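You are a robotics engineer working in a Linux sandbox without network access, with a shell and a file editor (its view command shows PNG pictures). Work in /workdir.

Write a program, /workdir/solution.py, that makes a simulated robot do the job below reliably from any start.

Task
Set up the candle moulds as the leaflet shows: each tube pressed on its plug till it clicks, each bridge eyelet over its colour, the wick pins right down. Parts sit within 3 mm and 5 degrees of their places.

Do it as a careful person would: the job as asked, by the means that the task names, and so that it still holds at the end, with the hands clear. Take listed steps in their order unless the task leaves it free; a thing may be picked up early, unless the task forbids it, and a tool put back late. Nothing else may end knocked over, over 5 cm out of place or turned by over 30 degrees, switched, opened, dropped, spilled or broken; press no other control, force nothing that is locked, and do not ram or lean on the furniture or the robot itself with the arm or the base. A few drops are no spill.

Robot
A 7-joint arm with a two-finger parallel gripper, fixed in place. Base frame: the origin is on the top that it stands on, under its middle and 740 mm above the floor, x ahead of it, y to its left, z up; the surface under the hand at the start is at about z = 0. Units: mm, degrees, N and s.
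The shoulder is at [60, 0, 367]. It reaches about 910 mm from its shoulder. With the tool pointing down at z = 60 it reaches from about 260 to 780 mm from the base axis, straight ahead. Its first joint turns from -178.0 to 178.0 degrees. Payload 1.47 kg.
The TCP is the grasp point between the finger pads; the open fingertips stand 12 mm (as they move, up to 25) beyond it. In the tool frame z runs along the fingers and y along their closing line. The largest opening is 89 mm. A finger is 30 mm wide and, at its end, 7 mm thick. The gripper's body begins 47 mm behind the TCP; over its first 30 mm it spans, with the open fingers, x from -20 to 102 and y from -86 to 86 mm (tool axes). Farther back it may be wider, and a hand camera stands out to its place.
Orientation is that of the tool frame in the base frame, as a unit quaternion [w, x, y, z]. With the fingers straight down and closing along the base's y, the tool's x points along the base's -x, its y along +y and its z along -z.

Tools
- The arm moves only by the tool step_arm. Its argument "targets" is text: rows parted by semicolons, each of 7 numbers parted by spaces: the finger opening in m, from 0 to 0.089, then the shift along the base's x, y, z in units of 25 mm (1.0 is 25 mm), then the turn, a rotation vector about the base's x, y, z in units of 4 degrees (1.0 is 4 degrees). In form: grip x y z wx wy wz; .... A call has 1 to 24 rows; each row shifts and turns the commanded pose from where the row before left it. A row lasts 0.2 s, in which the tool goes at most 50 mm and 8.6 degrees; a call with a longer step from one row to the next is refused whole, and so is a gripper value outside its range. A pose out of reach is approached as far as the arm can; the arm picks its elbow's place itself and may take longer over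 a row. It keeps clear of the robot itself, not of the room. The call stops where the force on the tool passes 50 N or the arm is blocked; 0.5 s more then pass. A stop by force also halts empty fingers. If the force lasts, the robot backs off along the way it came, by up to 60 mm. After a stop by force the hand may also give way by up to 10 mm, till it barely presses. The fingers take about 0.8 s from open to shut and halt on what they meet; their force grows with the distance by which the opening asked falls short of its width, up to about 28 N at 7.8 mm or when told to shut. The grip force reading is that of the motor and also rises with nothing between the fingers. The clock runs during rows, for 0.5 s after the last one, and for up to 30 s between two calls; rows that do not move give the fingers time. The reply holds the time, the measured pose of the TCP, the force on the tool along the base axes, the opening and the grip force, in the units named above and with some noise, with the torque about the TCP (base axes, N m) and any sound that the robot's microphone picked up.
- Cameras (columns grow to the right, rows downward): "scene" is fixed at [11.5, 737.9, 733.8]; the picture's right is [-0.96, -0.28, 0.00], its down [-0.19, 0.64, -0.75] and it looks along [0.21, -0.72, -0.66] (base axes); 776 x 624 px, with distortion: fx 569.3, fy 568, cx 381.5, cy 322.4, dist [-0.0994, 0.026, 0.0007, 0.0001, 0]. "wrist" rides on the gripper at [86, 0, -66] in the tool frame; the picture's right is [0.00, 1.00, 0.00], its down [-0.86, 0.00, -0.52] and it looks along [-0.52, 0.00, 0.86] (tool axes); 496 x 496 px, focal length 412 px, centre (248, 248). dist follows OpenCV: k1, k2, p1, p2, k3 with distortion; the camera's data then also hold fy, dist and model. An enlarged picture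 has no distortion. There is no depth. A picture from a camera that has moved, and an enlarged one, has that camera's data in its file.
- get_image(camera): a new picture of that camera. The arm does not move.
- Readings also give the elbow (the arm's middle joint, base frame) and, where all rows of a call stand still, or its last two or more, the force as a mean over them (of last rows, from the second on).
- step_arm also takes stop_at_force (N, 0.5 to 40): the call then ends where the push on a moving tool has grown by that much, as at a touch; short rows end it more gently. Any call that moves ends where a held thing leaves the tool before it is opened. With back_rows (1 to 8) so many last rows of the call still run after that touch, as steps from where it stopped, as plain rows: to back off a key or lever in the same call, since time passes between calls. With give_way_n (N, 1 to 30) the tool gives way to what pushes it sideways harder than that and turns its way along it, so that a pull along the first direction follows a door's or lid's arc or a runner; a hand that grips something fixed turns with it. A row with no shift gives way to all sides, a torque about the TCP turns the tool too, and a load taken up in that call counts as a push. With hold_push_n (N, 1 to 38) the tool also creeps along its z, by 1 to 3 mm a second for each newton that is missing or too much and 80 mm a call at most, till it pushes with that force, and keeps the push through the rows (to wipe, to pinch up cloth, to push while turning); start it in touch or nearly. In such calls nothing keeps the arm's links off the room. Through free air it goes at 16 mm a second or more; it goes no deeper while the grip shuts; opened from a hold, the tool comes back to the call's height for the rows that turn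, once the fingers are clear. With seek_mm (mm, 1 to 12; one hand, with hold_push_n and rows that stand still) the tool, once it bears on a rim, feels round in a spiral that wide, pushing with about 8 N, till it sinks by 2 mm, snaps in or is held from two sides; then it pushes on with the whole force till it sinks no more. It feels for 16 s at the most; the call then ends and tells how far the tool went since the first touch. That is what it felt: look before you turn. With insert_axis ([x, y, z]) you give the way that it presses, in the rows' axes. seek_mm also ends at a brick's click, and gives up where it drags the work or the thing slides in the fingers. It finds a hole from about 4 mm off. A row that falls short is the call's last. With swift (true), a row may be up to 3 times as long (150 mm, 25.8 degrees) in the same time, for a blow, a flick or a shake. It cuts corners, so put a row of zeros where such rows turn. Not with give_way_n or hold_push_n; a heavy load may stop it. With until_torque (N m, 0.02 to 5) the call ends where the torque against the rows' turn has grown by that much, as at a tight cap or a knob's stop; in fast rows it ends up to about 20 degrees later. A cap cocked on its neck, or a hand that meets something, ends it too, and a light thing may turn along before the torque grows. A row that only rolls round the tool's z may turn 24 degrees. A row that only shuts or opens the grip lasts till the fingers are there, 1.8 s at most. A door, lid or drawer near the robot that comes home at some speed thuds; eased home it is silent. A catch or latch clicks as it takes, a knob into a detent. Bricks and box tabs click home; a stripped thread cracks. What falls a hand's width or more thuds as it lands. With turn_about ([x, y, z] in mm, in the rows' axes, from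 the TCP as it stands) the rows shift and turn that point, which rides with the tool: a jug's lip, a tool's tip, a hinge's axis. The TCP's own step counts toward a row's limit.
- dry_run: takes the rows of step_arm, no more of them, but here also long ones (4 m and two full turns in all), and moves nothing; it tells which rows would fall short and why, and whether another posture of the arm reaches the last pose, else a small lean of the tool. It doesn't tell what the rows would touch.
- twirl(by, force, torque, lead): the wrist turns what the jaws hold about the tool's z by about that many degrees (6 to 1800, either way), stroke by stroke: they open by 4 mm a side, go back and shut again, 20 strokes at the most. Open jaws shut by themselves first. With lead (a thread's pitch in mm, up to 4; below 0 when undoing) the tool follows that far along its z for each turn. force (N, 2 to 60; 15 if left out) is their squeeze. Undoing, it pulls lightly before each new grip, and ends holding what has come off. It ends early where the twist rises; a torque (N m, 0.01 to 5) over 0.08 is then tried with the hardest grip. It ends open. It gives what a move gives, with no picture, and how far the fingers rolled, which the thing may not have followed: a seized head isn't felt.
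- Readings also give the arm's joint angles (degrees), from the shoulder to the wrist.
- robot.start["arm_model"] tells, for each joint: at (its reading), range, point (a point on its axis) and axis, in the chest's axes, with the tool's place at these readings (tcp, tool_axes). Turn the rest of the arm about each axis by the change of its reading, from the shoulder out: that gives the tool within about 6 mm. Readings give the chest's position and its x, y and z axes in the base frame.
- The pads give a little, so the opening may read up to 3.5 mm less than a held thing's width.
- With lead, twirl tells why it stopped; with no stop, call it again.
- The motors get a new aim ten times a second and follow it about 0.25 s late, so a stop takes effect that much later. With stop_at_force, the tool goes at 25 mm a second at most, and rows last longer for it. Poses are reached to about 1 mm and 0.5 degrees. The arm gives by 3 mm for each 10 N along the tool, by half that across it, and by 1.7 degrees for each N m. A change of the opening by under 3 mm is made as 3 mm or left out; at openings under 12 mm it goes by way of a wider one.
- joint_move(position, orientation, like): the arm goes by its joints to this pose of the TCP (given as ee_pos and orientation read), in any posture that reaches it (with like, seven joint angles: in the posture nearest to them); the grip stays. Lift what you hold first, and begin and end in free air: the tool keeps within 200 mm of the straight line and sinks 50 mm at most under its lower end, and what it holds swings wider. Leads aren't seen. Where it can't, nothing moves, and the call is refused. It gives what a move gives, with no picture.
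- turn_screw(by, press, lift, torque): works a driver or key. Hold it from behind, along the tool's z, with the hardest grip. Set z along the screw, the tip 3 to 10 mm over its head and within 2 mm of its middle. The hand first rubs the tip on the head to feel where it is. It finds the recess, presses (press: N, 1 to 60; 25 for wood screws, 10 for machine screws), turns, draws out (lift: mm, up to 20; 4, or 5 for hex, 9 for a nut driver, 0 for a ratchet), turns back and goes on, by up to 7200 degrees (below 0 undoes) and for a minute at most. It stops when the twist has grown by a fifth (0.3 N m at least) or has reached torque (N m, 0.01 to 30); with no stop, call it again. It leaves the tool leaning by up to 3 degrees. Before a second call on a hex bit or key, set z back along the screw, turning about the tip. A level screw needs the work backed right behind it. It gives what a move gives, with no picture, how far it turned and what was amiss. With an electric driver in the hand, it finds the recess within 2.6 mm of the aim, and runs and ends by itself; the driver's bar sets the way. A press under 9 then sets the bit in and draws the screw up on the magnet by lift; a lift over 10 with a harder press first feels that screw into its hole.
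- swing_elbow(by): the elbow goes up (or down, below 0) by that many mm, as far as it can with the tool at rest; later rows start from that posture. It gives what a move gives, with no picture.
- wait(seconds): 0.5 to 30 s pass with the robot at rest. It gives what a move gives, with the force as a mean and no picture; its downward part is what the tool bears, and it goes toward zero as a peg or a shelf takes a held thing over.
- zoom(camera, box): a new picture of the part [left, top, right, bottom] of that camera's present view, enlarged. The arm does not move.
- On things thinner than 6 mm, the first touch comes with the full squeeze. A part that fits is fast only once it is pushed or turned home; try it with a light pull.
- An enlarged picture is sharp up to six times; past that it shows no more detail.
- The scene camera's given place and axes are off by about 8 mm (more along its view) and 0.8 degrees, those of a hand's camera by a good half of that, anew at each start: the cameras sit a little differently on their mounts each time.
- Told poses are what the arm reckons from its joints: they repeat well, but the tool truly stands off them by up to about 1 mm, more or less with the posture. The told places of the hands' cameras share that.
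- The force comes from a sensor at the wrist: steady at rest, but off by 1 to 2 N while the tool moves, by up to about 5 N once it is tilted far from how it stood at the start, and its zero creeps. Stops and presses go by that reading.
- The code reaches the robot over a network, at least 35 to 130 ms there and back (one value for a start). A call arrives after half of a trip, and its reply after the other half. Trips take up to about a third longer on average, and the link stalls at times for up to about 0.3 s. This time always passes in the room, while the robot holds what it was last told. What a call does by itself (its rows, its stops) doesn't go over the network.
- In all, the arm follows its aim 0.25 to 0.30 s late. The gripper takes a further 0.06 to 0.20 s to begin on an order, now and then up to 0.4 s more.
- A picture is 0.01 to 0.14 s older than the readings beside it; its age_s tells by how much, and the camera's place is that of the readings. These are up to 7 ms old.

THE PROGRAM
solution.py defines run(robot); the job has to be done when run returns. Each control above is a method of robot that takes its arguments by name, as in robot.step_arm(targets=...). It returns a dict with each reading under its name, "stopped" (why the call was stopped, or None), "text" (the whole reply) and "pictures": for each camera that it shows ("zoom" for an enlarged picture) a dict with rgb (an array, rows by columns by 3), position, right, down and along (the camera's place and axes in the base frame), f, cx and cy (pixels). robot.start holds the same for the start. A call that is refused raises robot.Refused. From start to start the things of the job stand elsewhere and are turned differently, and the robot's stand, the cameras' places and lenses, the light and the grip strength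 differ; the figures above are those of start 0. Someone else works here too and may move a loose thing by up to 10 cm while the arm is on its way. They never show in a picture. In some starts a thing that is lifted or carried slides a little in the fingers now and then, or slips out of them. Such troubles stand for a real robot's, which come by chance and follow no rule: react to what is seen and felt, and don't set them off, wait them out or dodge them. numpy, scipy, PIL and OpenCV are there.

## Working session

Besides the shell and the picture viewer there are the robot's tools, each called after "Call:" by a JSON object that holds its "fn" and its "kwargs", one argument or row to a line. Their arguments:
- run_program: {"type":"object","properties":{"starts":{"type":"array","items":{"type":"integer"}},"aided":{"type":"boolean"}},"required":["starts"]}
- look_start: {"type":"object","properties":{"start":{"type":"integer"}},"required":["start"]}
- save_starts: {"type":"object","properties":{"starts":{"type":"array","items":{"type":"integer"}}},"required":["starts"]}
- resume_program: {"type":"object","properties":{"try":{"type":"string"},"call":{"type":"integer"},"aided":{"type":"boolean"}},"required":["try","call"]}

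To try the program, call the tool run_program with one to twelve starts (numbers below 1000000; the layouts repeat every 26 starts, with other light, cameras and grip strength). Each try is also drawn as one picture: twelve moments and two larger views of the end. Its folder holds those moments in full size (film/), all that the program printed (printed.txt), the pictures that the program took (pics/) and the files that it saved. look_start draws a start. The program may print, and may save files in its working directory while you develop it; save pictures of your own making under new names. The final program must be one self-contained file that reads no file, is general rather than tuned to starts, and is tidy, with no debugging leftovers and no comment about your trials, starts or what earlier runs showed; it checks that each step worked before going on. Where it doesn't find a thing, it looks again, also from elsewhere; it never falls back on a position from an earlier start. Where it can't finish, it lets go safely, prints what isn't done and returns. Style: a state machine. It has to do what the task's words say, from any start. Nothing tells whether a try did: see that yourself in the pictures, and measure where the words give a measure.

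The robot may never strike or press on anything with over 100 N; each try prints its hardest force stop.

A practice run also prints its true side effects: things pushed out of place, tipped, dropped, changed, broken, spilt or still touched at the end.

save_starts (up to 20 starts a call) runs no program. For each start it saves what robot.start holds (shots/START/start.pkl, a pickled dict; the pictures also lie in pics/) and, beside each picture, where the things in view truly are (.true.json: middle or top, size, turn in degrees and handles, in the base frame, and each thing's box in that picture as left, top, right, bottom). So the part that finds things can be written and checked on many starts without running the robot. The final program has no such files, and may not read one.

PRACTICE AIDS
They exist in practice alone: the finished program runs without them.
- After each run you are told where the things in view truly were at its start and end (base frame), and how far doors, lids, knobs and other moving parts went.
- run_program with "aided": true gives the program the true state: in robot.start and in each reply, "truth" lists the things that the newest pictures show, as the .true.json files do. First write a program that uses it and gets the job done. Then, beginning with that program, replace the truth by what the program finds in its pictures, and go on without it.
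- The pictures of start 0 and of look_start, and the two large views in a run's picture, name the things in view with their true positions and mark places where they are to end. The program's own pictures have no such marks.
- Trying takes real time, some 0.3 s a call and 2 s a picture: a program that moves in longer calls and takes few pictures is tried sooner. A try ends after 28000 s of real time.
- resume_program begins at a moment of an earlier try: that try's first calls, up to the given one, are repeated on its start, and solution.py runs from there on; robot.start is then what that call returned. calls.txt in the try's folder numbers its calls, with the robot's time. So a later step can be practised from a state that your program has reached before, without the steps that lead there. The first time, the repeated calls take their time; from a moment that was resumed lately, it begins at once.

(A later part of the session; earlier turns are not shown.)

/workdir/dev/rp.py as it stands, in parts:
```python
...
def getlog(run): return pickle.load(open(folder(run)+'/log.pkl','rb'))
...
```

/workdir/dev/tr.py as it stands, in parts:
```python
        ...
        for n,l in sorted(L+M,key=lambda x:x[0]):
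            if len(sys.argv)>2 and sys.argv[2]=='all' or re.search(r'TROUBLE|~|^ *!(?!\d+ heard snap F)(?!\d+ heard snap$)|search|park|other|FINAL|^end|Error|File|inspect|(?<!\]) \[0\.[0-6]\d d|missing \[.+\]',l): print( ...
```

Call:
{"fn": "run_program", "kwargs": {
  "starts": [7,13,14,23],
  "aided": true
}}

```text
start 7: the program ran to its end; ended at 1109 s after 787 calls; force stops 0; side effects: none; picture: runs/034_start7/film.png
truly, at the start (base frame, mm): candle mould stand middle [306.0, 162.0, 62.0], turned -180.0 degrees; red mould plug middle [223.0, 336.0, 19.0], turned -87.0 degrees; wick pin middle [275.0, -96.0, 63.0], turned -94.0 degrees; yellow mould plug middle [298.0, 341.0, 19.0], turned -87.0 degrees; wick pin middle [271.0, -156.0, 63.0], turned -94.0 degrees; teal mould plug middle [406.0, 350.0, 19.0], turned 170.0 degrees; wick pin middle [267.0, -216.0, 63.0], turned -94.0 degrees; pin bridge middle [202.0, -151.0, 21.0], turned -94.0 degrees; slim mould tube middle [194.0, 440.0, 24.0], turned -58.0 degrees; middle mould tube middle [289.0, 401.0, 28.0], turned -67.0 degrees; stout mould tube middle [368.0, 435.0, 43.0], turned -87.0 degrees; tube board middle [301.0, 386.0, 4.0], turned -87.0 degrees; leaflet middle [553.0, 160.0, 133.0], turned -89.0 degrees
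truly, at the end (base frame, mm): candle mould stand middle [306.0, 162.0, 62.0], turned -180.0 degrees; red mould plug middle [376.0, 163.0, 31.0], turned -147.0 degrees; wick pin middle [376.0, 163.0, 80.0], turned 0.0 degrees; yellow mould plug middle [312.0, 162.0, 31.0], turned -86.0 degrees; wick pin middle [313.0, 162.0, 80.0], turned -89.0 degrees; teal mould plug middle [240.0, 161.0, 31.0], turned 69.0 degrees; wick pin middle [240.0, 161.0, 80.0], turned -90.0 degrees; pin bridge middle [306.0, 162.0, 113.0], turned -180.0 degrees; slim mould tube middle [376.0, 163.0, 69.0], turned 79.0 degrees; middle mould tube middle [312.0, 162.0, 69.0], turned 69.0 degrees; stout mould tube middle [240.0, 161.0, 69.0], turned -116.0 degrees; leaflet middle [553.0, 160.0, 133.0], turned -89.0 degrees; tube board middle [301.0, 386.0, 4.0], turned -87.0 degrees; pin board middle [237.0, -153.0, 27.0], turned -94.0 degrees
The candle moulds are set up.

start 13: the program ran to its end; ended at 980 s after 711 calls; force stops 0; side effects: none; picture: runs/034_start13/film.png
truly, at the start (base frame, mm): candle mould stand middle [323.0, -366.0, 62.0], turned -95.0 degrees; red mould plug middle [228.0, -207.0, 15.0], turned 24.0 degrees; wick pin middle [249.0, -601.0, 63.0], turned -84.0 degrees; yellow mould plug middle [293.0, -136.0, 19.0], turned -82.0 degrees; wick pin middle [256.0, -660.0, 63.0], turned -84.0 degrees; teal mould plug middle [362.0, -167.0, 19.0], turned -89.0 degrees; wick pin middle [263.0, -720.0, 63.0], turned -84.0 degrees; pin bridge middle [187.0, -667.0, 21.0], turned -84.0 degrees; slim mould tube middle [212.0, -119.0, 24.0], turned -44.0 degrees; middle mould tube middle [280.0, -47.0, 43.0], turned -82.0 degrees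; stout mould tube middle [350.0, -61.0, 32.0], turned -83.0 degrees; pin board middle [222.0, -663.0, 27.0], turned -84.0 degrees
truly, at the end (base frame, mm): candle mould stand middle [323.0, -366.0, 62.0], turned -95.0 degrees; red mould plug middle [329.0, -297.0, 31.0], turned 154.0 degrees; wick pin middle [329.0, -298.0, 80.0], turned -80.0 degrees; yellow mould plug middle [323.0, -361.0, 31.0], turned -87.0 degrees; wick pin middle [323.0, -361.0, 80.0], turned -80.0 degrees; teal mould plug middle [317.0, -432.0, 31.0], turned -109.0 degrees; wick pin middle [317.0, -432.0, 80.0], turned 67.0 degrees; pin bridge middle [323.0, -367.0, 113.0], turned -95.0 degrees; slim mould tube middle [329.0, -297.0, 69.0], turned -158.0 degrees; middle mould tube middle [323.0, -361.0, 69.0], turned -87.0 degrees; stout mould tube middle [317.0, -432.0, 69.0], turned -170.0 degrees; leaflet middle [553.0, -366.0, 133.0], turned -89.0 degrees; tube board middle [292.0, -91.0, 4.0], turned -82.0 degrees
The candle moulds are set up.

start 14: the program ran to its end; ended at 1310 s after 918 calls; force stops 0; side effects: none; picture: runs/034_start14/film.png
truly, at the start (base frame, mm): candle mould stand middle [277.0, 6.0, 62.0], turned -88.0 degrees; red mould plug middle [173.0, 149.0, 16.0], turned -120.0 degrees; wick pin middle [184.0, -251.0, 63.0], turned -81.0 degrees; yellow mould plug middle [252.0, 216.0, 19.0], turned 8.0 degrees; wick pin middle [193.0, -310.0, 63.0], turned -81.0 degrees; teal mould plug middle [359.0, 204.0, 19.0], turned 89.0 degrees; wick pin middle [203.0, -369.0, 63.0], turned -81.0 degrees; slim mould tube middle [149.0, 268.0, 24.0], turned -96.0 degrees; middle mould tube middle [253.0, 293.0, 28.0], turned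 -126.0 degrees; stout mould tube middle [344.0, 298.0, 32.0], turned 169.0 degrees; leaflet middle [485.0, -84.0, 133.0], turned -96.0 degrees; tube board middle [245.0, 250.0, 4.0], turned -90.0 degrees
truly, at the end (base frame, mm): candle mould stand middle [277.0, 6.0, 62.0], turned -88.0 degrees; red mould plug middle [275.0, 76.0, 31.0], turned -177.0 degrees; wick pin middle [274.0, 75.0, 80.0], turned -84.0 degrees; yellow mould plug middle [276.0, 12.0, 31.0], turned 11.0 degrees; wick pin middle [276.0, 13.0, 80.0], turned -72.0 degrees; teal mould plug middle [280.0, -60.0, 31.0], turned -45.0 degrees; wick pin middle [280.0, -60.0, 80.0], turned -72.0 degrees; pin bridge middle [277.0, 6.0, 113.0], turned -88.0 degrees; slim mould tube middle [275.0, 76.0, 69.0], turned 104.0 degrees; middle mould tube middle [276.0, 12.0, 69.0], turned 53.0 degrees; stout mould tube middle [280.0, -60.0, 69.0], turned 58.0 degrees; pin board middle [159.0, -315.0, 27.0], turned -81.0 degrees; leaflet middle [485.0, -84.0, 133.0], turned -96.0 degrees; tube board middle [245.0, 250.0, 4.0], turned -90.0 degrees
The candle moulds are set up.

start 23: the program ran to its end; ended at 959 s after 704 calls; force stops 0; side effects: none; picture: runs/034_start23/film.png
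truly, at the start (base frame, mm): candle mould stand middle [269.0, -94.0, 62.0], turned -89.0 degrees; red mould plug middle [191.0, 116.0, 19.0], turned 176.0 degrees; wick pin middle [210.0, -340.0, 63.0], turned -87.0 degrees; yellow mould plug middle [246.0, 112.0, 19.0], turned -89.0 degrees; wick pin middle [213.0, -400.0, 63.0], turned -87.0 degrees; teal mould plug middle [358.0, 52.0, 16.0], turned 174.0 degrees; wick pin middle [217.0, -460.0, 63.0], turned -87.0 degrees; pin bridge middle [144.0, -404.0, 21.0], turned -87.0 degrees; slim mould tube middle [190.0, 172.0, 24.0], turned -63.0 degrees; middle mould tube middle [244.0, 202.0, 43.0], turned -89.0 degrees; stout mould tube middle [335.0, 141.0, 32.0], turned -84.0 degrees; leaflet middle [505.0, -191.0, 133.0], turned -90.0 degrees; tube board middle [250.0, 157.0, 4.0], turned -89.0 degrees
truly, at the end (base frame, mm): candle mould stand middle [270.0, -94.0, 62.0], turned -89.0 degrees; red mould plug middle [268.0, -24.0, 31.0], turned 161.0 degrees; wick pin middle [268.0, -25.0, 80.0], turned 1.0 degrees; yellow mould plug middle [270.0, -88.0, 31.0], turned -86.0 degrees; wick pin middle [269.0, -89.0, 80.0], turned -90.0 degrees; teal mould plug middle [271.0, -160.0, 31.0], turned -152.0 degrees; wick pin middle [270.0, -161.0, 80.0], turned -89.0 degrees; pin bridge middle [269.0, -95.0, 113.0], turned -89.0 degrees; slim mould tube middle [268.0, -24.0, 69.0], turned 102.0 degrees; middle mould tube middle [270.0, -88.0, 69.0], turned -103.0 degrees; stout mould tube middle [271.0, -160.0, 69.0], turned -65.0 degrees; pin board middle [179.0, -402.0, 27.0], turned -87.0 degrees; leaflet middle [505.0, -191.0, 133.0], turned -90.0 degrees; tube board middle [250.0, 157.0, 4.0], turned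 -89.0 degrees
The candle moulds are set up.
```

```bash
cd /workdir; python dev/tr.py 034_start7,034_start13,034_start14,034_start23; grep -c snap runs/034_start*/trace.txt
```

```text
== 034_start7
    ~107 slim mould t [194, 440, 24]->[197, 441, 24] tilt 90 hand 110 (106)
    ~107 middle mould [289, 401, 28]->[288, 397, 28] tilt 90 hand 94 (106)
    ~144 middle mould [288, 397, 28]->[317, 392, 28] tilt 90 hand 58 (143)
  !278 step_arm stopped: stopped in row 3: the held thing left the tool; the commanded pose is now the measured one
282 410s reach yellow tub TROUBLE the yellow tube is not where it should be [0.29 d[-0.4,2.7,1.1] r1.9] [0.35 d[5.7,0.7,-6.0] r2.6]
292 436s search yellow tub
482 683s carry bridge TROUBLE the arm stopped on its way: stopped in row 9: the held thing left the tool; the commanded pose is now the measured one
  !482 step_arm stopped: stopped in row 9: the held thing left the tool; the commanded pose is now the measured one
  !482 heard thud F=[0.2, -0.5, 0.8]
487 712s inspect bridge [0.80 d[-0.1,0.4,0.0] r0.1] [0.93 d[0.1,0.0,0.5] r0.2] [0.92 d[0.5,-0.1,0.4] r0.2] [0.92 d[-0.2,-0.4,0.4] r0.2]
512 737s search bridge
763 1105s inspect pin (teal) [0.83 d[-0.3,-0.6,-0.0] r0.2] [0.92 d[0.1,1.6,0.3] r0.5] [0.90 d[0.6,1.0,0.6] r0.7] [0.74 d[0.3,-0.5,-0.5] r0.5] [0.73 d[0.5,-0.6,-0.5] r0.5] [0.86 d[0.8,0.3,0.3
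FINAL  red:1,0 yel:0,0 tea:1,0 sli:1,0 mid:0,0 sto:1,0 pin:0,0 pin:1,-1 pin:1,-1 pin:1,-1
end 1109s real 1188s calls 788
== 034_start13
  !395 step_arm stopped: stopped in row 5: the held thing left the tool; the commanded pose is now the measured one
444 609s aim red tube TROUBLE the red tube has slid in the fingers [0.93 d[-0.6,0.4,-4.6] r1.4]
688 976s inspect pin (teal) [0.88 d[-0.4,-0.1,-0.0] r0.0] [0.87 d[1.1,0.2,-1.2] r0.9] [0.87 d[1.4,0.2,-0.8] r0.4] [0.88 d[1.1,0.6,-0.6] r0.6] [0.89 d[0.1,0.7,-1.4] r1.0] [0.93 d[0.5,0.2,-0.6
FINAL  red:1,0 yel:1,0 tea:0,0 sli:1,0 mid:1,0 sto:0,0 pin:1,0 pin:2,-1 pin:1,-1 pin:0,-1
end 980s real 1082s calls 712
== 034_start14
    ~108 slim mould t [149, 268, 24]->[148, 265, 24] tilt 90 hand 220 (107)
    ~108 middle mould [253, 293, 28]->[251, 291, 28] tilt 90 hand 139 (107)
    ~108 stout mould  [344, 298, 32]->[340, 299, 32] tilt 90 hand 95 (107)
194 300s take red plug park open=34.0 lean=26
258 375s choose_other_place red plug
290 423s carry red plug TROUBLE the arm stopped on its way: stopped in row 7: the held thing left the tool; the commanded pose is now the measured one
  !290 step_arm stopped: stopped in row 7: the held thing left the tool; the commanded pose is now the measured one
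295 452s inspect red plug [0.85 d[-0.1,-0.0,0.0] r0.0] [0.80 d[0.2,-0.2,-0.3] r0.7] [0.80 d[0.2,-0.2,-0.3] r0.7] [0.80 d[-0.1,-0.5,-0.2] r1.2]
319 477s search red plug
366 515s choose_other_place red plug
  !521 step_arm stopped: stopped in row 6: the held thing left the tool; the commanded pose is now the measured one
892 1306s inspect pin (yello [0.79 d[0.1,-0.0,0.0] r0.0] [0.79 d[-0.6,-0.0,-0.3] r0.5] [0.79 d[-0.9,0.1,-0.3] r0.5] [0.86 d[0.0,0.0,-0.4] r0.2] [0.90 d[0.4,0.8,-0.3] r0.8] [0.86 d[-0.9,-0.3,
FINAL  red:0,0 yel:1,0 tea:1,0 sli:0,0 mid:1,0 sto:1,0 pin:0,0 pin:1,-1 pin:1,-1 pin:1,-1
end 1310s real 1385s calls 919
== 034_start23
    ~106 slim mould t [190, 172, 24]->[191, 169, 24] tilt 90 hand 205 (105)
    ~106 stout mould  [335, 141, 32]->[334, 138, 32] tilt 90 hand 87 (105)
  !319 step_arm stopped: stopped in row 5: the held thing left the tool; the commanded pose is now the measured one
680 956s inspect pin (red) [0.92 d[0.5,-0.1,0.0] r0.2] [0.87 d[-0.5,0.8,-0.0] r0.6] [0.91 d[0.1,0.7,0.2] r0.6] [0.93 d[0.3,0.2,0.1] r0.5] [0.91 d[-0.6,0.5,-0.7] r0.6] [0.92 d[-1.2,-0.5,0.3] 
FINAL  red:1,0 yel:0,0 tea:0,0 sli:1,0 mid:0,0 sto:0,0 pin:1,0 pin:1,-1 pin:1,-1 pin:2,-1
end 959s real 1033s calls 705
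runs/034_start13/trace.txt:3
runs/034_start14/trace.txt:3
runs/034_start23/trace.txt:3
runs/034_start7/trace.txt:3
```

View /workdir/runs/034_start14/film.png

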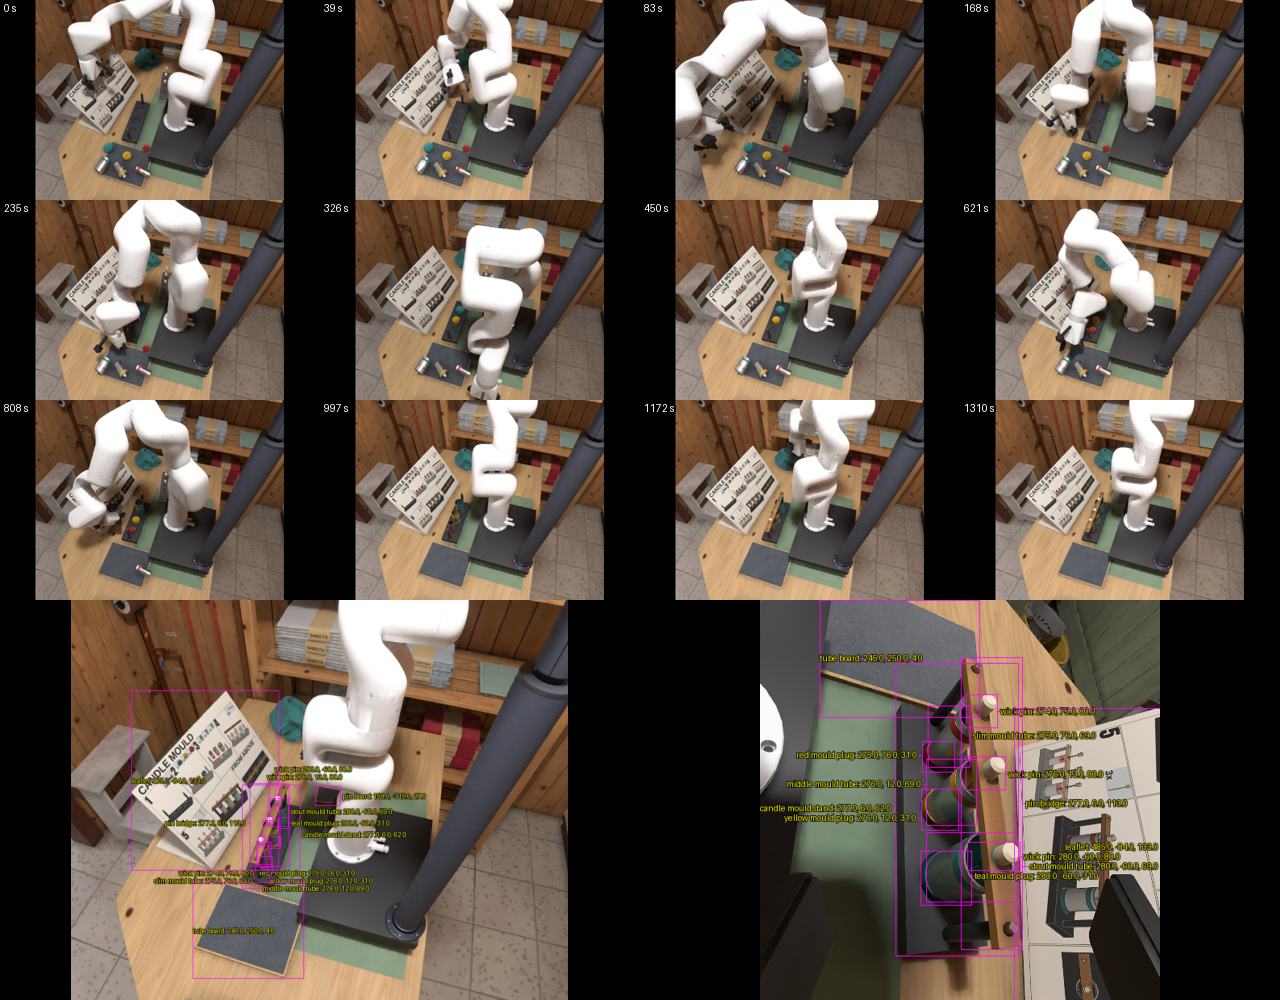

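```bash
cd /workdir && python dev/tr.py 034_start7 all | sed -n 4,16p | cut -c1-150; python dev/tr.py 034_start14 all | sed -n 20,52p | cut -c1-150; python - <<'E'
import sys; sys.path.insert(0,'/workdir/dev')
from rp import *
L=getlog('034_start7')
for i in range(138,147):
    n,k,r=L[i]; t=[t for t in r.get('truth',[]) if t['name'] in('middle mould tube','yellow mould plug')]
    print(i,n,len(k.get('targets','').split(';')),r.get('time_s'),r.get('ee_pos'),r.get('opening'),r.get('wrist_force'),[(x['centre'],x['yaw']) for x in t])
E
```

```text
49 96s take_stock  missing []
90 138s reach red plug [0.97 d[-0.5,0.0,-0.1] r0.7] [0.94 d[0.1,0.6,0.7] r0.6] [0.95 d[-0.5,0.2,0.4] r0.4]
101 155s take red plug open=34.7 lean=1
    ~107 slim mould t [194, 440, 24]->[197, 441, 24] tilt 90 hand 110 (106)
    ~107 middle mould [289, 401, 28]->[288, 397, 28] tilt 90 hand 94 (106)
109 170s carry red plug [0.92 d[-0.4,0.0,0.2] r0.0]
120 170s aim red plug [0.93 d[-0.2,-0.3,-0.8] r0.3]
121 182s put red plug h=-0.3 calls=9
130 186s let_go red plug [0.96 d[0.4,0.1,0.5] r0.2]
133 186s finish_part red plug
133 197s reach yellow plu [0.97 d[-0.7,0.5,-0.1] r1.0] [0.90 d[-1.2,-3.5,-0.6] r0.5]
143 212s take yellow plu open=42.8 lean=0
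    ~144 middle mould [288, 397, 28]->[317, 392, 28] tilt 90 hand 58 (143)
184 269s let_go yellow plu [0.93 d[0.6,0.0,0.9] r0.2]
187 269s finish_part yellow plu
187 280s reach red plug [0.96 d[0.9,-1.0,-0.0] r2.0]
194 300s take red plug park open=34.0 lean=26
204 332s carry red plug
229 332s aim red plug [0.96 d[-0.4,-0.7,-0.7] r0.7]
230 342s put red plug h=-0.1 calls=6
236 345s let_go red plug [0.96 d[-0.0,0.5,0.2] r0.7]
239 355s reach red plug [0.93 d[0.0,-0.2,-0.4] r0.1]
247 375s take red plug open=34.7 lean=1
258 375s carry red plug
258 375s choose_other_place red plug
258 380s carry red plug
262 380s aim red plug [0.88 d[-0.2,-0.3,-0.5] r0.1]
263 391s put red plug h=-0.7 calls=7
270 394s let_go red plug [0.92 d[0.3,0.1,-0.2] r0.9]
273 401s reach red plug [0.91 d[0.1,-0.1,-0.1] r0.2]
279 421s take red plug open=34.7 lean=0
290 423s carry red plug TROUBLE the arm stopped on its way: stopped in row 7: the held thing left the tool; the commanded pose is now the measured one
  !290 step_arm stopped: stopped in row 7: the held thing left the tool; the commanded pose is now the measured one
291 432s get_free red plug
295 452s inspect red plug [0.85 d[-0.1,-0.0,0.0] r0.0] [0.80 d[0.2,-0.2,-0.3] r0.7] [0.80 d[0.2,-0.2,-0.3] r0.7] [0.80 d[-0.1,-0.5,-0.2] r1.2]
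319 477s search red plug
346 494s reach red plug [0.91 d[0.6,-0.5,0.1] r1.4]
355 515s take red plug open=34.7 lean=0
366 515s carry red plug
366 515s choose_other_place red plug
366 525s carry red plug
374 525s aim red plug [0.85 d[0.2,-0.1,-0.3] r0.2]
375 538s put red plug h=-0.4 calls=9
384 542s let_go red plug [0.92 d[-0.0,1.1,-0.3] r0.9]
387 549s reach red plug [0.92 d[0.3,0.0,0.0] r0.2]
393 569s take red plug open=34.5 lean=1
138 step_arm 3 194.3 [296.2, 338.6, 109.6] 45.9 [0.0, 0.1, 0.3] [([298.0, 341.0, 19.0], -87.0), ([288.0, 397.0, 28.0], -106.0)]
139 step_arm 3 195.7 [296.7, 339.1, 109.3] 45.9 [0.0, -0.4, 0.1] [([298.0, 341.0, 19.0], -87.0), ([288.0, 397.0, 28.0], -106.0)]
140 step_arm 3 197.1 [297.0, 338.9, 109.2] 58.8 [0.1, -0.1, 0.4] [([298.0, 341.0, 19.0], -87.0), ([288.0, 397.0, 28.0], -106.0)]
141 zoom 1 None None None None [([298.0, 341.0, 19.0], -87.0), ([288.0, 397.0, 28.0], -106.0)]
142 zoom 1 None None None None [([298.0, 341.0, 19.0], -87.0), ([288.0, 397.0, 28.0], -106.0)]
143 step_arm 3 198.7 [297.0, 340.6, 109.0] 58.8 [-0.2, 0.1, 0.0] [([298.0, 341.0, 19.0], -87.0), ([288.0, 397.0, 28.0], -106.0)]
144 step_arm 15 202.3 [297.0, 340.7, 39.4] 58.8 [-0.1, 0.3, 0.1] [([298.0, 341.0, 19.0], -87.0), ([317.0, 392.0, 28.0], -104.0)]
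145 step_arm 2 203.3 [296.9, 340.6, 39.3] 58.8 [0.1, 0.2, 0.2] [([298.0, 341.0, 19.0], -87.0), ([317.0, 392.0, 28.0], -104.0)]
146 step_arm 3 204.6 [296.9, 340.6, 39.3] 58.8 [0.1, 0.3, 0.2] [([298.0, 341.0, 19.0], -87.0), ([317.0, 392.0, 28.0], -104.0)]
```

Call:
{"fn": "run_program", "kwargs": {
  "starts": [25,5,8,24,21],
  "aided": true
}}

```text
start 25: the program ran to its end; ended at 1193 s after 868 calls; force stops 0; side effects: none; picture: runs/035_start25/film.png
truly, at the start (base frame, mm): candle mould stand middle [308.0, 241.0, 62.0], turned -2.0 degrees; red mould plug middle [174.0, 432.0, 17.0], turned -162.0 degrees; wick pin middle [245.0, 5.0, 63.0], turned -83.0 degrees; yellow mould plug middle [290.0, 455.0, 19.0], turned -90.0 degrees; wick pin middle [253.0, -54.0, 63.0], turned -83.0 degrees; teal mould plug middle [386.0, 430.0, 19.0], turned 60.0 degrees; wick pin middle [261.0, -114.0, 63.0], turned -83.0 degrees; pin bridge middle [184.0, -62.0, 21.0], turned -83.0 degrees; slim mould tube middle [219.0, 508.0, 24.0], turned 9.0 degrees; middle mould tube middle [272.0, 536.0, 28.0], turned -9.0 degrees; stout mould tube middle [527.0, 486.0, 24.0], turned 149.0 degrees; leaflet middle [555.0, 240.0, 133.0], turned -90.0 degrees; pin board middle [219.0, -58.0, 27.0], turned -83.0 degrees
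truly, at the end (base frame, mm): candle mould stand middle [308.0, 241.0, 62.0], turned -2.0 degrees; red mould plug middle [237.0, 244.0, 31.0], turned 163.0 degrees; wick pin middle [237.0, 244.0, 80.0], turned -77.0 degrees; yellow mould plug middle [301.0, 242.0, 31.0], turned -93.0 degrees; wick pin middle [301.0, 242.0, 80.0], turned -77.0 degrees; teal mould plug middle [374.0, 238.0, 31.0], turned -2.0 degrees; wick pin middle [373.0, 238.0, 80.0], turned -78.0 degrees; pin bridge middle [307.0, 241.0, 113.0], turned -2.0 degrees; slim mould tube middle [237.0, 244.0, 69.0], turned 77.0 degrees; middle mould tube middle [301.0, 242.0, 69.0], turned 114.0 degrees; stout mould tube middle [374.0, 238.0, 69.0], turned 9.0 degrees; pin board middle [219.0, -58.0, 27.0], turned -83.0 degrees; leaflet middle [555.0, 240.0, 133.0], turned -90.0 degrees; teal t-shirt middle [440.0, -263.0, 30.0], its own corners (two of the hem, then the upper outer ends) [[386.0, -279.0, 1.0], [399.0, -217.0, 1.0], [422.0, -167.0, 1.0], [485.0, -280.0, 1.0]], the middle of its top edge [428.0, -212.0, 33.0], 21% lying open
The candle moulds are set up.

start 5: the program ran to its end; ended at 1063 s after 998 calls; force stops 0; side effects: cm tube2 on the floor; picture: runs/035_start5/film.png
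truly, at the start (base frame, mm): candle mould stand middle [281.0, 0.0, 62.0], turned -74.0 degrees; wick pin middle [183.0, -246.0, 63.0], turned -83.0 degrees; yellow mould plug middle [240.0, 205.0, 19.0], turned -90.0 degrees; wick pin middle [190.0, -306.0, 63.0], turned -83.0 degrees; teal mould plug middle [315.0, 205.0, 19.0], turned -90.0 degrees; wick pin middle [198.0, -366.0, 63.0], turned -83.0 degrees; pin bridge middle [121.0, -314.0, 21.0], turned -83.0 degrees; middle mould tube middle [224.0, 289.0, 28.0], turned -172.0 degrees; stout mould tube middle [355.0, 289.0, 32.0], turned 43.0 degrees; pin board middle [156.0, -309.0, 27.0], turned -83.0 degrees; teal t-shirt middle [390.0, -513.0, 30.0], its own corners (two of the hem, then the upper outer ends) [[336.0, -529.0, 1.0], [349.0, -467.0, 1.0], [372.0, -417.0, 1.0], [435.0, -531.0, 1.0]], the middle of its top edge [378.0, -462.0, 33.0], 21% lying open
truly, at the end (base frame, mm): candle mould stand middle [281.0, 0.0, 62.0], turned -74.0 degrees; red mould plug middle [262.0, 67.0, 31.0], turned -155.0 degrees; wick pin middle [183.0, -246.0, 63.0], turned -83.0 degrees; yellow mould plug middle [279.0, 5.0, 31.0], turned -90.0 degrees; wick pin middle [190.0, -306.0, 63.0], turned -83.0 degrees; teal mould plug middle [298.0, -64.0, 31.0], turned 103.0 degrees; wick pin middle [198.0, -366.0, 63.0], turned -83.0 degrees; pin bridge middle [121.0, -314.0, 21.0], turned -83.0 degrees; slim mould tube middle [262.0, 67.0, 69.0], turned 116.0 degrees; middle mould tube middle [279.0, 5.0, 69.0], turned -44.0 degrees; tube board middle [245.0, 250.0, 4.0], turned -90.0 degrees; leaflet middle [490.0, -1.0, 133.0], turned -92.0 degrees; green linen box middle [210.0, 520.0, 35.0], turned -90.0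 degrees
Not done: teal tube, bridge, wick pin (red), wick pin (yellow), wick pin (teal).

start 8: the program ran to its end; ended at 1057 s after 774 calls; force stops 0; side effects: none; picture: runs/035_start8/film.png
truly, at the start (base frame, mm): candle mould stand middle [296.0, 86.0, 62.0], turned 15.0 degrees; red mould plug middle [221.0, 292.0, 19.0], turned 83.0 degrees; wick pin middle [246.0, -201.0, 63.0], turned -87.0 degrees; yellow mould plug middle [290.0, 255.0, 19.0], turned -90.0 degrees; wick pin middle [249.0, -261.0, 63.0], turned -87.0 degrees; teal mould plug middle [365.0, 255.0, 19.0], turned -90.0 degrees; wick pin middle [253.0, -321.0, 63.0], turned -87.0 degrees; pin bridge middle [180.0, -264.0, 21.0], turned -87.0 degrees; slim mould tube middle [183.0, 347.0, 24.0], turned -79.0 degrees; middle mould tube middle [290.0, 345.0, 43.0], turned -90.0 degrees; stout mould tube middle [365.0, 345.0, 43.0], turned -90.0 degrees; leaflet middle [555.0, 40.0, 133.0], turned -90.0 degrees; pin board middle [215.0, -262.0, 27.0], turned -87.0 degrees
truly, at the end (base frame, mm): candle mould stand middle [296.0, 86.0, 62.0], turned 15.0 degrees; red mould plug middle [228.0, 68.0, 31.0], turned -93.0 degrees; wick pin middle [229.0, 68.0, 80.0], turned -90.0 degrees; yellow mould plug middle [291.0, 85.0, 31.0], turned -90.0 degrees; wick pin middle [290.0, 84.0, 80.0], turned -90.0 degrees; teal mould plug middle [361.0, 103.0, 31.0], turned -38.0 degrees; wick pin middle [360.0, 103.0, 80.0], turned -90.0 degrees; pin bridge middle [296.0, 86.0, 113.0], turned 15.0 degrees; slim mould tube middle [228.0, 68.0, 69.0], turned -129.0 degrees; middle mould tube middle [291.0, 85.0, 69.0], turned -90.0 degrees; stout mould tube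 middle [361.0, 103.0, 69.0], turned -90.0 degrees; pin board middle [215.0, -262.0, 27.0], turned -87.0 degrees; leaflet middle [555.0, 40.0, 133.0], turned -90.0 degrees; tube board middle [295.0, 300.0, 4.0], turned -90.0 degrees
The candle moulds are set up.

start 24: the program ran to its end; ended at 1069 s after 774 calls; force stops 0; side effects: none; picture: runs/035_start24/film.png
truly, at the start (base frame, mm): candle mould stand middle [267.0, -12.0, 62.0], turned -104.0 degrees; red mould plug middle [163.0, 166.0, 19.0], turned -177.0 degrees; wick pin middle [225.0, -251.0, 63.0], turned -90.0 degrees; yellow mould plug middle [228.0, 179.0, 19.0], turned 129.0 degrees; wick pin middle [225.0, -311.0, 63.0], turned -90.0 degrees; teal mould plug middle [308.0, 211.0, 19.0], turned 85.0 degrees; wick pin middle [225.0, -371.0, 63.0], turned -90.0 degrees; pin bridge middle [155.0, -310.0, 21.0], turned -90.0 degrees; middle mould tube middle [240.0, 295.0, 43.0], turned -90.0 degrees; stout mould tube middle [342.0, 306.0, 32.0], turned -120.0 degrees; teal t-shirt middle [390.0, -513.0, 30.0], its own corners (two of the hem, then the upper outer ends) [[336.0, -529.0, 1.0], [349.0, -467.0, 1.0], [372.0, -417.0, 1.0], [435.0, -531.0, 1.0]], the middle of its top edge [378.0, -462.0, 33.0], 21% lying open; pin board middle [190.0, -310.0, 27.0], turned -90.0 degrees; leaflet middle [498.0, -74.0, 133.0], turned -92.0 degrees
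truly, at the end (base frame, mm): candle mould stand middle [267.0, -12.0, 62.0], turned -104.0 degrees; red mould plug middle [284.0, 56.0, 31.0], turned -116.0 degrees; wick pin middle [284.0, 56.0, 80.0], turned -89.0 degrees; yellow mould plug middle [269.0, -6.0, 31.0], turned 131.0 degrees; wick pin middle [269.0, -6.0, 80.0], turned -14.0 degrees; teal mould plug middle [251.0, -76.0, 31.0], turned 88.0 degrees; wick pin middle [251.0, -75.0, 80.0], turned -89.0 degrees; pin bridge middle [267.0, -11.0, 113.0], turned -104.0 degrees; slim mould tube middle [284.0, 56.0, 69.0], turned 64.0 degrees; middle mould tube middle [269.0, -6.0, 69.0], turned -119.0 degrees; stout mould tube middle [251.0, -76.0, 69.0], turned 109.0 degrees; tube board middle [245.0, 250.0, 4.0], turned -90.0 degrees; leaflet middle [498.0, -74.0, 133.0], turned -92.0 degrees
The candle moulds are set up.

start 21: the program ran to its end; ended at 996 s after 677 calls; force stops 0; side effects: none; picture: runs/035_start21/film.png
truly, at the start (base frame, mm): candle mould stand middle [459.0, 73.0, 62.0], turned -69.0 degrees; red mould plug middle [580.0, 254.0, 19.0], turned -168.0 degrees; yellow mould plug middle [598.0, 187.0, 19.0], turned -135.0 degrees; teal mould plug middle [683.0, 90.0, 17.0], turned 126.0 degrees; wick pin middle [165.0, -191.0, 63.0], turned -129.0 degrees; pin bridge middle [150.0, -101.0, 21.0], turned -129.0 degrees; slim mould tube middle [608.0, 304.0, 43.0], turned -135.0 degrees; middle mould tube middle [660.0, 218.0, 28.0], turned -145.0 degrees; stout mould tube middle [707.0, 170.0, 32.0], turned -29.0 degrees; tube board middle [633.0, 216.0, 4.0], turned -135.0 degrees
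truly, at the end (base frame, mm): candle mould stand middle [459.0, 73.0, 62.0], turned -69.0 degrees; red mould plug middle [433.0, 138.0, 31.0], turned -163.0 degrees; wick pin middle [433.0, 138.0, 80.0], turned -130.0 degrees; yellow mould plug middle [456.0, 79.0, 31.0], turned -128.0 degrees; wick pin middle [456.0, 79.0, 80.0], turned -68.0 degrees; teal mould plug middle [483.0, 12.0, 31.0], turned 130.0 degrees; wick pin middle [482.0, 12.0, 80.0], turned -120.0 degrees; pin bridge middle [459.0, 73.0, 113.0], turned -69.0 degrees; slim mould tube middle [433.0, 138.0, 69.0], turned -114.0 degrees; middle mould tube middle [456.0, 79.0, 69.0], turned 3.0 degrees; stout mould tube middle [483.0, 12.0, 69.0], turned 102.0 degrees; leaflet middle [568.0, -196.0, 133.0], turned -138.0 degrees; tube board middle [633.0, 216.0, 4.0], turned -135.0 degrees
The candle moulds are set up.
```

```bash
cd /workdir; sed -i 's/|inspect|(?<!/|(?<!/' dev/tr.py; python dev/tr.py 035_start25,035_start8,035_start24,035_start21 | grep -v "held thing left the tool; the c"| cut -c1-150; python dev/tr.py 035_start5 all | cut -c1-150 | grep -v "let_go\|finish_part.*plu\|put\|aim"
```

```text
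== 035_start25
49 96s take_stock  missing ['teal tube']
90 246s search teal tube
    ~245 slim mould t [219, 508, 24]->[222, 509, 24] tilt 90 hand 185 (244)
    ~245 middle mould [272, 536, 28]->[275, 536, 28] tilt 90 hand 156 (244)
530 700s take teal tube park open=47.5 lean=15
FINAL  red:1,0 yel:1,0 tea:1,0 sli:1,0 mid:1,0 sto:1,0 pin:1,0 pin:1,-1 pin:1,-1 pin:1,-1
end 1192s real 1307s calls 869
== 035_start8
101 146s take teal plug open=45.9 lean=1 TROUBLE the fingers did not get the teal plug
    ~105 teal mould p [365, 255, 19]->[376, 283, 19] tilt 0 hand 19 (104)
    ~105 slim mould t [183, 347, 24]->[183, 344, 24] tilt 90 hand 204 (104)
    ~107 teal mould p [376, 283, 19]->[368, 286, 19] tilt 0 hand 35 (106)
111 177s search teal plug
    ~426 slim mould t [190, 270, 24]->[190, 236, 24] tilt 90 hand 90 (425)
    ~427 slim mould t [190, 236, 24]->[190, 233, 24] tilt 90 hand 112 (426)
454 638s search red tube
FINAL  red:0,0 yel:1,0 tea:1,0 sli:0,0 mid:1,0 sto:1,0 pin:0,0 pin:1,-1 pin:0,-1 pin:0,-1
end 1057s real 1131s calls 775
== 035_start24
    ~108 slim mould t [164, 271, 24]->[166, 269, 24] tilt 90 hand 162 (107)
    ~108 stout mould  [342, 306, 32]->[336, 303, 32] tilt 90 hand 95 (107)
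    ~109 stout mould  [336, 303, 32]->[330, 301, 32] tilt 90 hand 103 (108)
364 506s aim teal tube TROUBLE the teal tube has slid in the fingers [0.97 d[0.5,0.6,-4.5] r0.5]
416 590s take red tube park open=31.3 lean=0
508 698s aim red tube TROUBLE the red tube has slid in the fingers [0.96 d[0.5,0.7,-4.0] r0.3]
FINAL  red:0,0 yel:1,0 tea:0,0 sli:0,0 mid:1,0 sto:0,0 pin:1,0 pin:0,-1 pin:1,-1 pin:1,-1
end 1069s real 1151s calls 775
== 035_start21
50 108s take_stock  missing ['bridge']
97 158s search bridge
    ~140 middle mould [660, 218, 28]->[656, 217, 28] tilt 90 hand 70 (139)
    ~141 stout mould  [707, 170, 32]->[709, 167, 32] tilt 90 hand 123 (140)
FINAL  red:1,0 yel:1,0 tea:1,0 sli:1,0 mid:1,0 sto:1,0 pin:0,0 pin:1,-1 pin:1,-1 pin:1,-1
end 996s real 1044s calls 678
== 035_start5
1 20s survey
18 55s calibrate  mount [3.0, -4.5, 1.3] [ 0.4  -0.11 -0.07] stand [280.8, -0.4] -74.5
49 100s take_stock  missing []
91 141s reach teal tube TROUBLE the teal tube is not where it should be [0.10 d[-0.0,1.1,1.6] r2.6] [0.18 d[-7.3,1.7,0.8] r1.6]
    ~91 slim mould t [148, 317, 24]->[148, 314, 24] tilt 90 hand 179 (90)
    ~91 middle mould [224, 289, 28]->[282, 278, 28] tilt 90 hand 119 (90)
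    ~91 stout mould  [355, 289, 32]->[487, 396, 24] tilt 90 hand 89 (90)
  !92 heard thud, thud F=[-0.5, 0.6, 0.9]
    ~92 stout mould  [487, 396, 24]->[645, 801, -708] tilt 93 hand 199 (91)
    ~93 stout mould  [645, 801, -708]->[846, 1211, -716] tilt 90 hand 986 (92)
    ~94 stout mould  [846, 1211, -716]->[959, 1446, -716] tilt 90 hand 1307 (93)
    ~95 stout mould  [959, 1446, -716]->[1010, 1552, -716] tilt 90 hand 1520 (94)
99 145s get_free teal tube
101 289s search teal tube
277 306s reach teal plug [0.98 d[0.3,0.3,0.5] r0.3] [0.90 d[-0.9,0.1,0.5] r0.8]
289 326s take teal plug open=50.7 lean=0
300 346s carry teal plug [0.73 d[0.4,0.5,-0.0] r0.1]
327 370s reach yellow plu [0.93 d[-0.2,0.4,0.7] r0.6] [0.92 d[0.5,0.6,0.1] r0.2]
336 390s take yellow plu open=42.9 lean=1
347 409s carry yellow plu [0.93 d[-0.2,0.6,0.3] r0.1]
375 438s reach red plug [0.96 d[-0.1,0.4,0.2] r0.5]
384 454s take red plug open=34.4 lean=1
392 477s carry red plug [0.82 d[0.3,0.1,0.0] r0.1]
423 506s reach yellow tub [0.92 d[-0.6,-0.6,0.5] r0.5]
432 523s take yellow tub open=40.0 lean=45
441 559s carry yellow tub [0.73 d[-0.1,1.1,0.0] r0.3]
480 608s finish_part yellow tub F=21 lean=0 q5=-6 [0.96 d[-0.0,-0.6,0.6] r0.2]
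  !500 heard snap F=[-2.4, 2.7, 19.3]
504 614s reach red tube [0.93 d[-0.1,0.1,1.7] r0.7]
509 635s take red tube open=31.1 lean=15
520 665s carry red tube [0.84 d[0.1,0.3,-0.6] r0.0]
555 713s finish_part red tube F=25 lean=1 q5=-26 [0.91 d[0.5,0.4,0.6] r0.4]
  !572 heard snap F=[-0.7, 0.3, 24.6]
576 880s search teal tube
785 1059s search teal tube
998 1063s finish teal tube
FINAL  red:0,0 yel:1,0 tea:1,0 sli:0,0 mid:1,0 sto:1765,-785/90 pin:352,-92 pin:323,-18/1 pin:270,-18/1 pin:216,-18/1
end 1063s real 1149s calls 999
```

```bash
cd /workdir && cat > dev/tl.py <<'E'
"""python dev/tl.py run from to name,name : calls with true places"""
import sys; sys.path.insert(0,'/workdir/dev')
from rp import *
L=getlog(sys.argv[1]); N=sys.argv[4].split(',') if len(sys.argv)>4 else []
for i in range(int(sys.argv[2]),int(sys.argv[3])+1):
    n,k,r=L[i]; t=[t for t in r.get('truth',[]) if any(x in t['name'] for x in N)]
    I=lambda v: np.round(v).astype(int).tolist()
    print(i,n[:5],*((len(k.get('targets','').split(';')),r['time_s'],I(r['ee_pos']),r['opening'],I(r['wrist_force'])) if 'ee_pos' in r else ()),*[f"{I(x['centre'])}y{x['yaw']:.0f}t{x['tilt']}" for x in t],r.get('heard',''))
E
python dev/tl.py 035_start5 84 96 'mould tube'; ls runs/035_start5/film; python dev/tl.py 035_start25 0 3 'stout'
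```

```text
84 joint 1 98.6 [79, 352, 207] 88.8 [-1, 1, 1] [148, 317, 24]y-74t90 [224, 289, 28]y-172t90 [355, 289, 32]y43t90 
85 wait 1 100.2 [79, 353, 207] 88.8 [-1, 1, 1] [148, 317, 24]y-74t90 [224, 289, 28]y-172t90 [355, 289, 32]y43t90 
86 get_i [148, 317, 24]y-74t90 [224, 289, 28]y-172t90 [355, 289, 32]y43t90 
87 zoom [148, 317, 24]y-74t90 [224, 289, 28]y-172t90 [355, 289, 32]y43t90 
88 zoom [148, 317, 24]y-74t90 [224, 289, 28]y-172t90 [355, 289, 32]y43t90 
89 zoom [148, 317, 24]y-74t90 [224, 289, 28]y-172t90 [355, 289, 32]y43t90 
90 zoom [148, 317, 24]y-74t90 [224, 289, 28]y-172t90 [355, 289, 32]y43t90 
91 joint 1 132.4 [312, 335, 95] 88.8 [-1, 1, 1] [148, 314, 24]y-79t90 [282, 278, 28]y-109t90 [487, 396, 24]y40t90 
92 wait 1 134.0 [312, 335, 94] 88.8 [0, 1, 1] [148, 314, 24]y-79t90 [282, 278, 28]y-109t90 [645, 801, -708]y61t93 thud, thud
93 step_ 2 135.8 [312, 334, 94] 88.8 [-1, 1, 1] [148, 314, 24]y-79t90 [282, 278, 28]y-109t90 [846, 1211, -716]y64t90 
94 step_ 3 137.0 [313, 335, 95] 88.8 [-1, 0, 1] [148, 314, 24]y-79t90 [282, 278, 28]y-109t90 [959, 1446, -716]y64t90 
95 step_ 3 138.3 [312, 334, 94] 88.8 [-1, 1, 1] [148, 314, 24]y-79t90 [282, 278, 28]y-109t90 [1010, 1552, -716]y-104t90 
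96 step_ 3 139.5 [312, 335, 95] 88.8 [-1, 1, 1] [148, 314, 24]y-79t90 [282, 278, 28]y-109t90 [1010, 1552, -716]y-104t90 
00_0s.png
01_41s.png
02_66s.png
03_139s.png
04_196s.png
05_277s.png
06_344s.png
07_474s.png
08_649s.png
09_842s.png
10_935s.png
11_1063s.png
0 start 1 0.0 [367, 135, 274] 88.8 [0, 0, 0] [527, 486, 24]y149t90 
1 step_ 5 1.7 [367, 135, 420] 88.8 [0, 0, 0] [527, 486, 24]y149t90 
2 joint 1 3.8 [362, 153, 482] 88.8 [0, 0, 0] [527, 486, 24]y149t90 
3 joint 1 5.9 [384, 186, 549] 88.8 [0, 0, 0] [527, 486, 24]y149t90 
```

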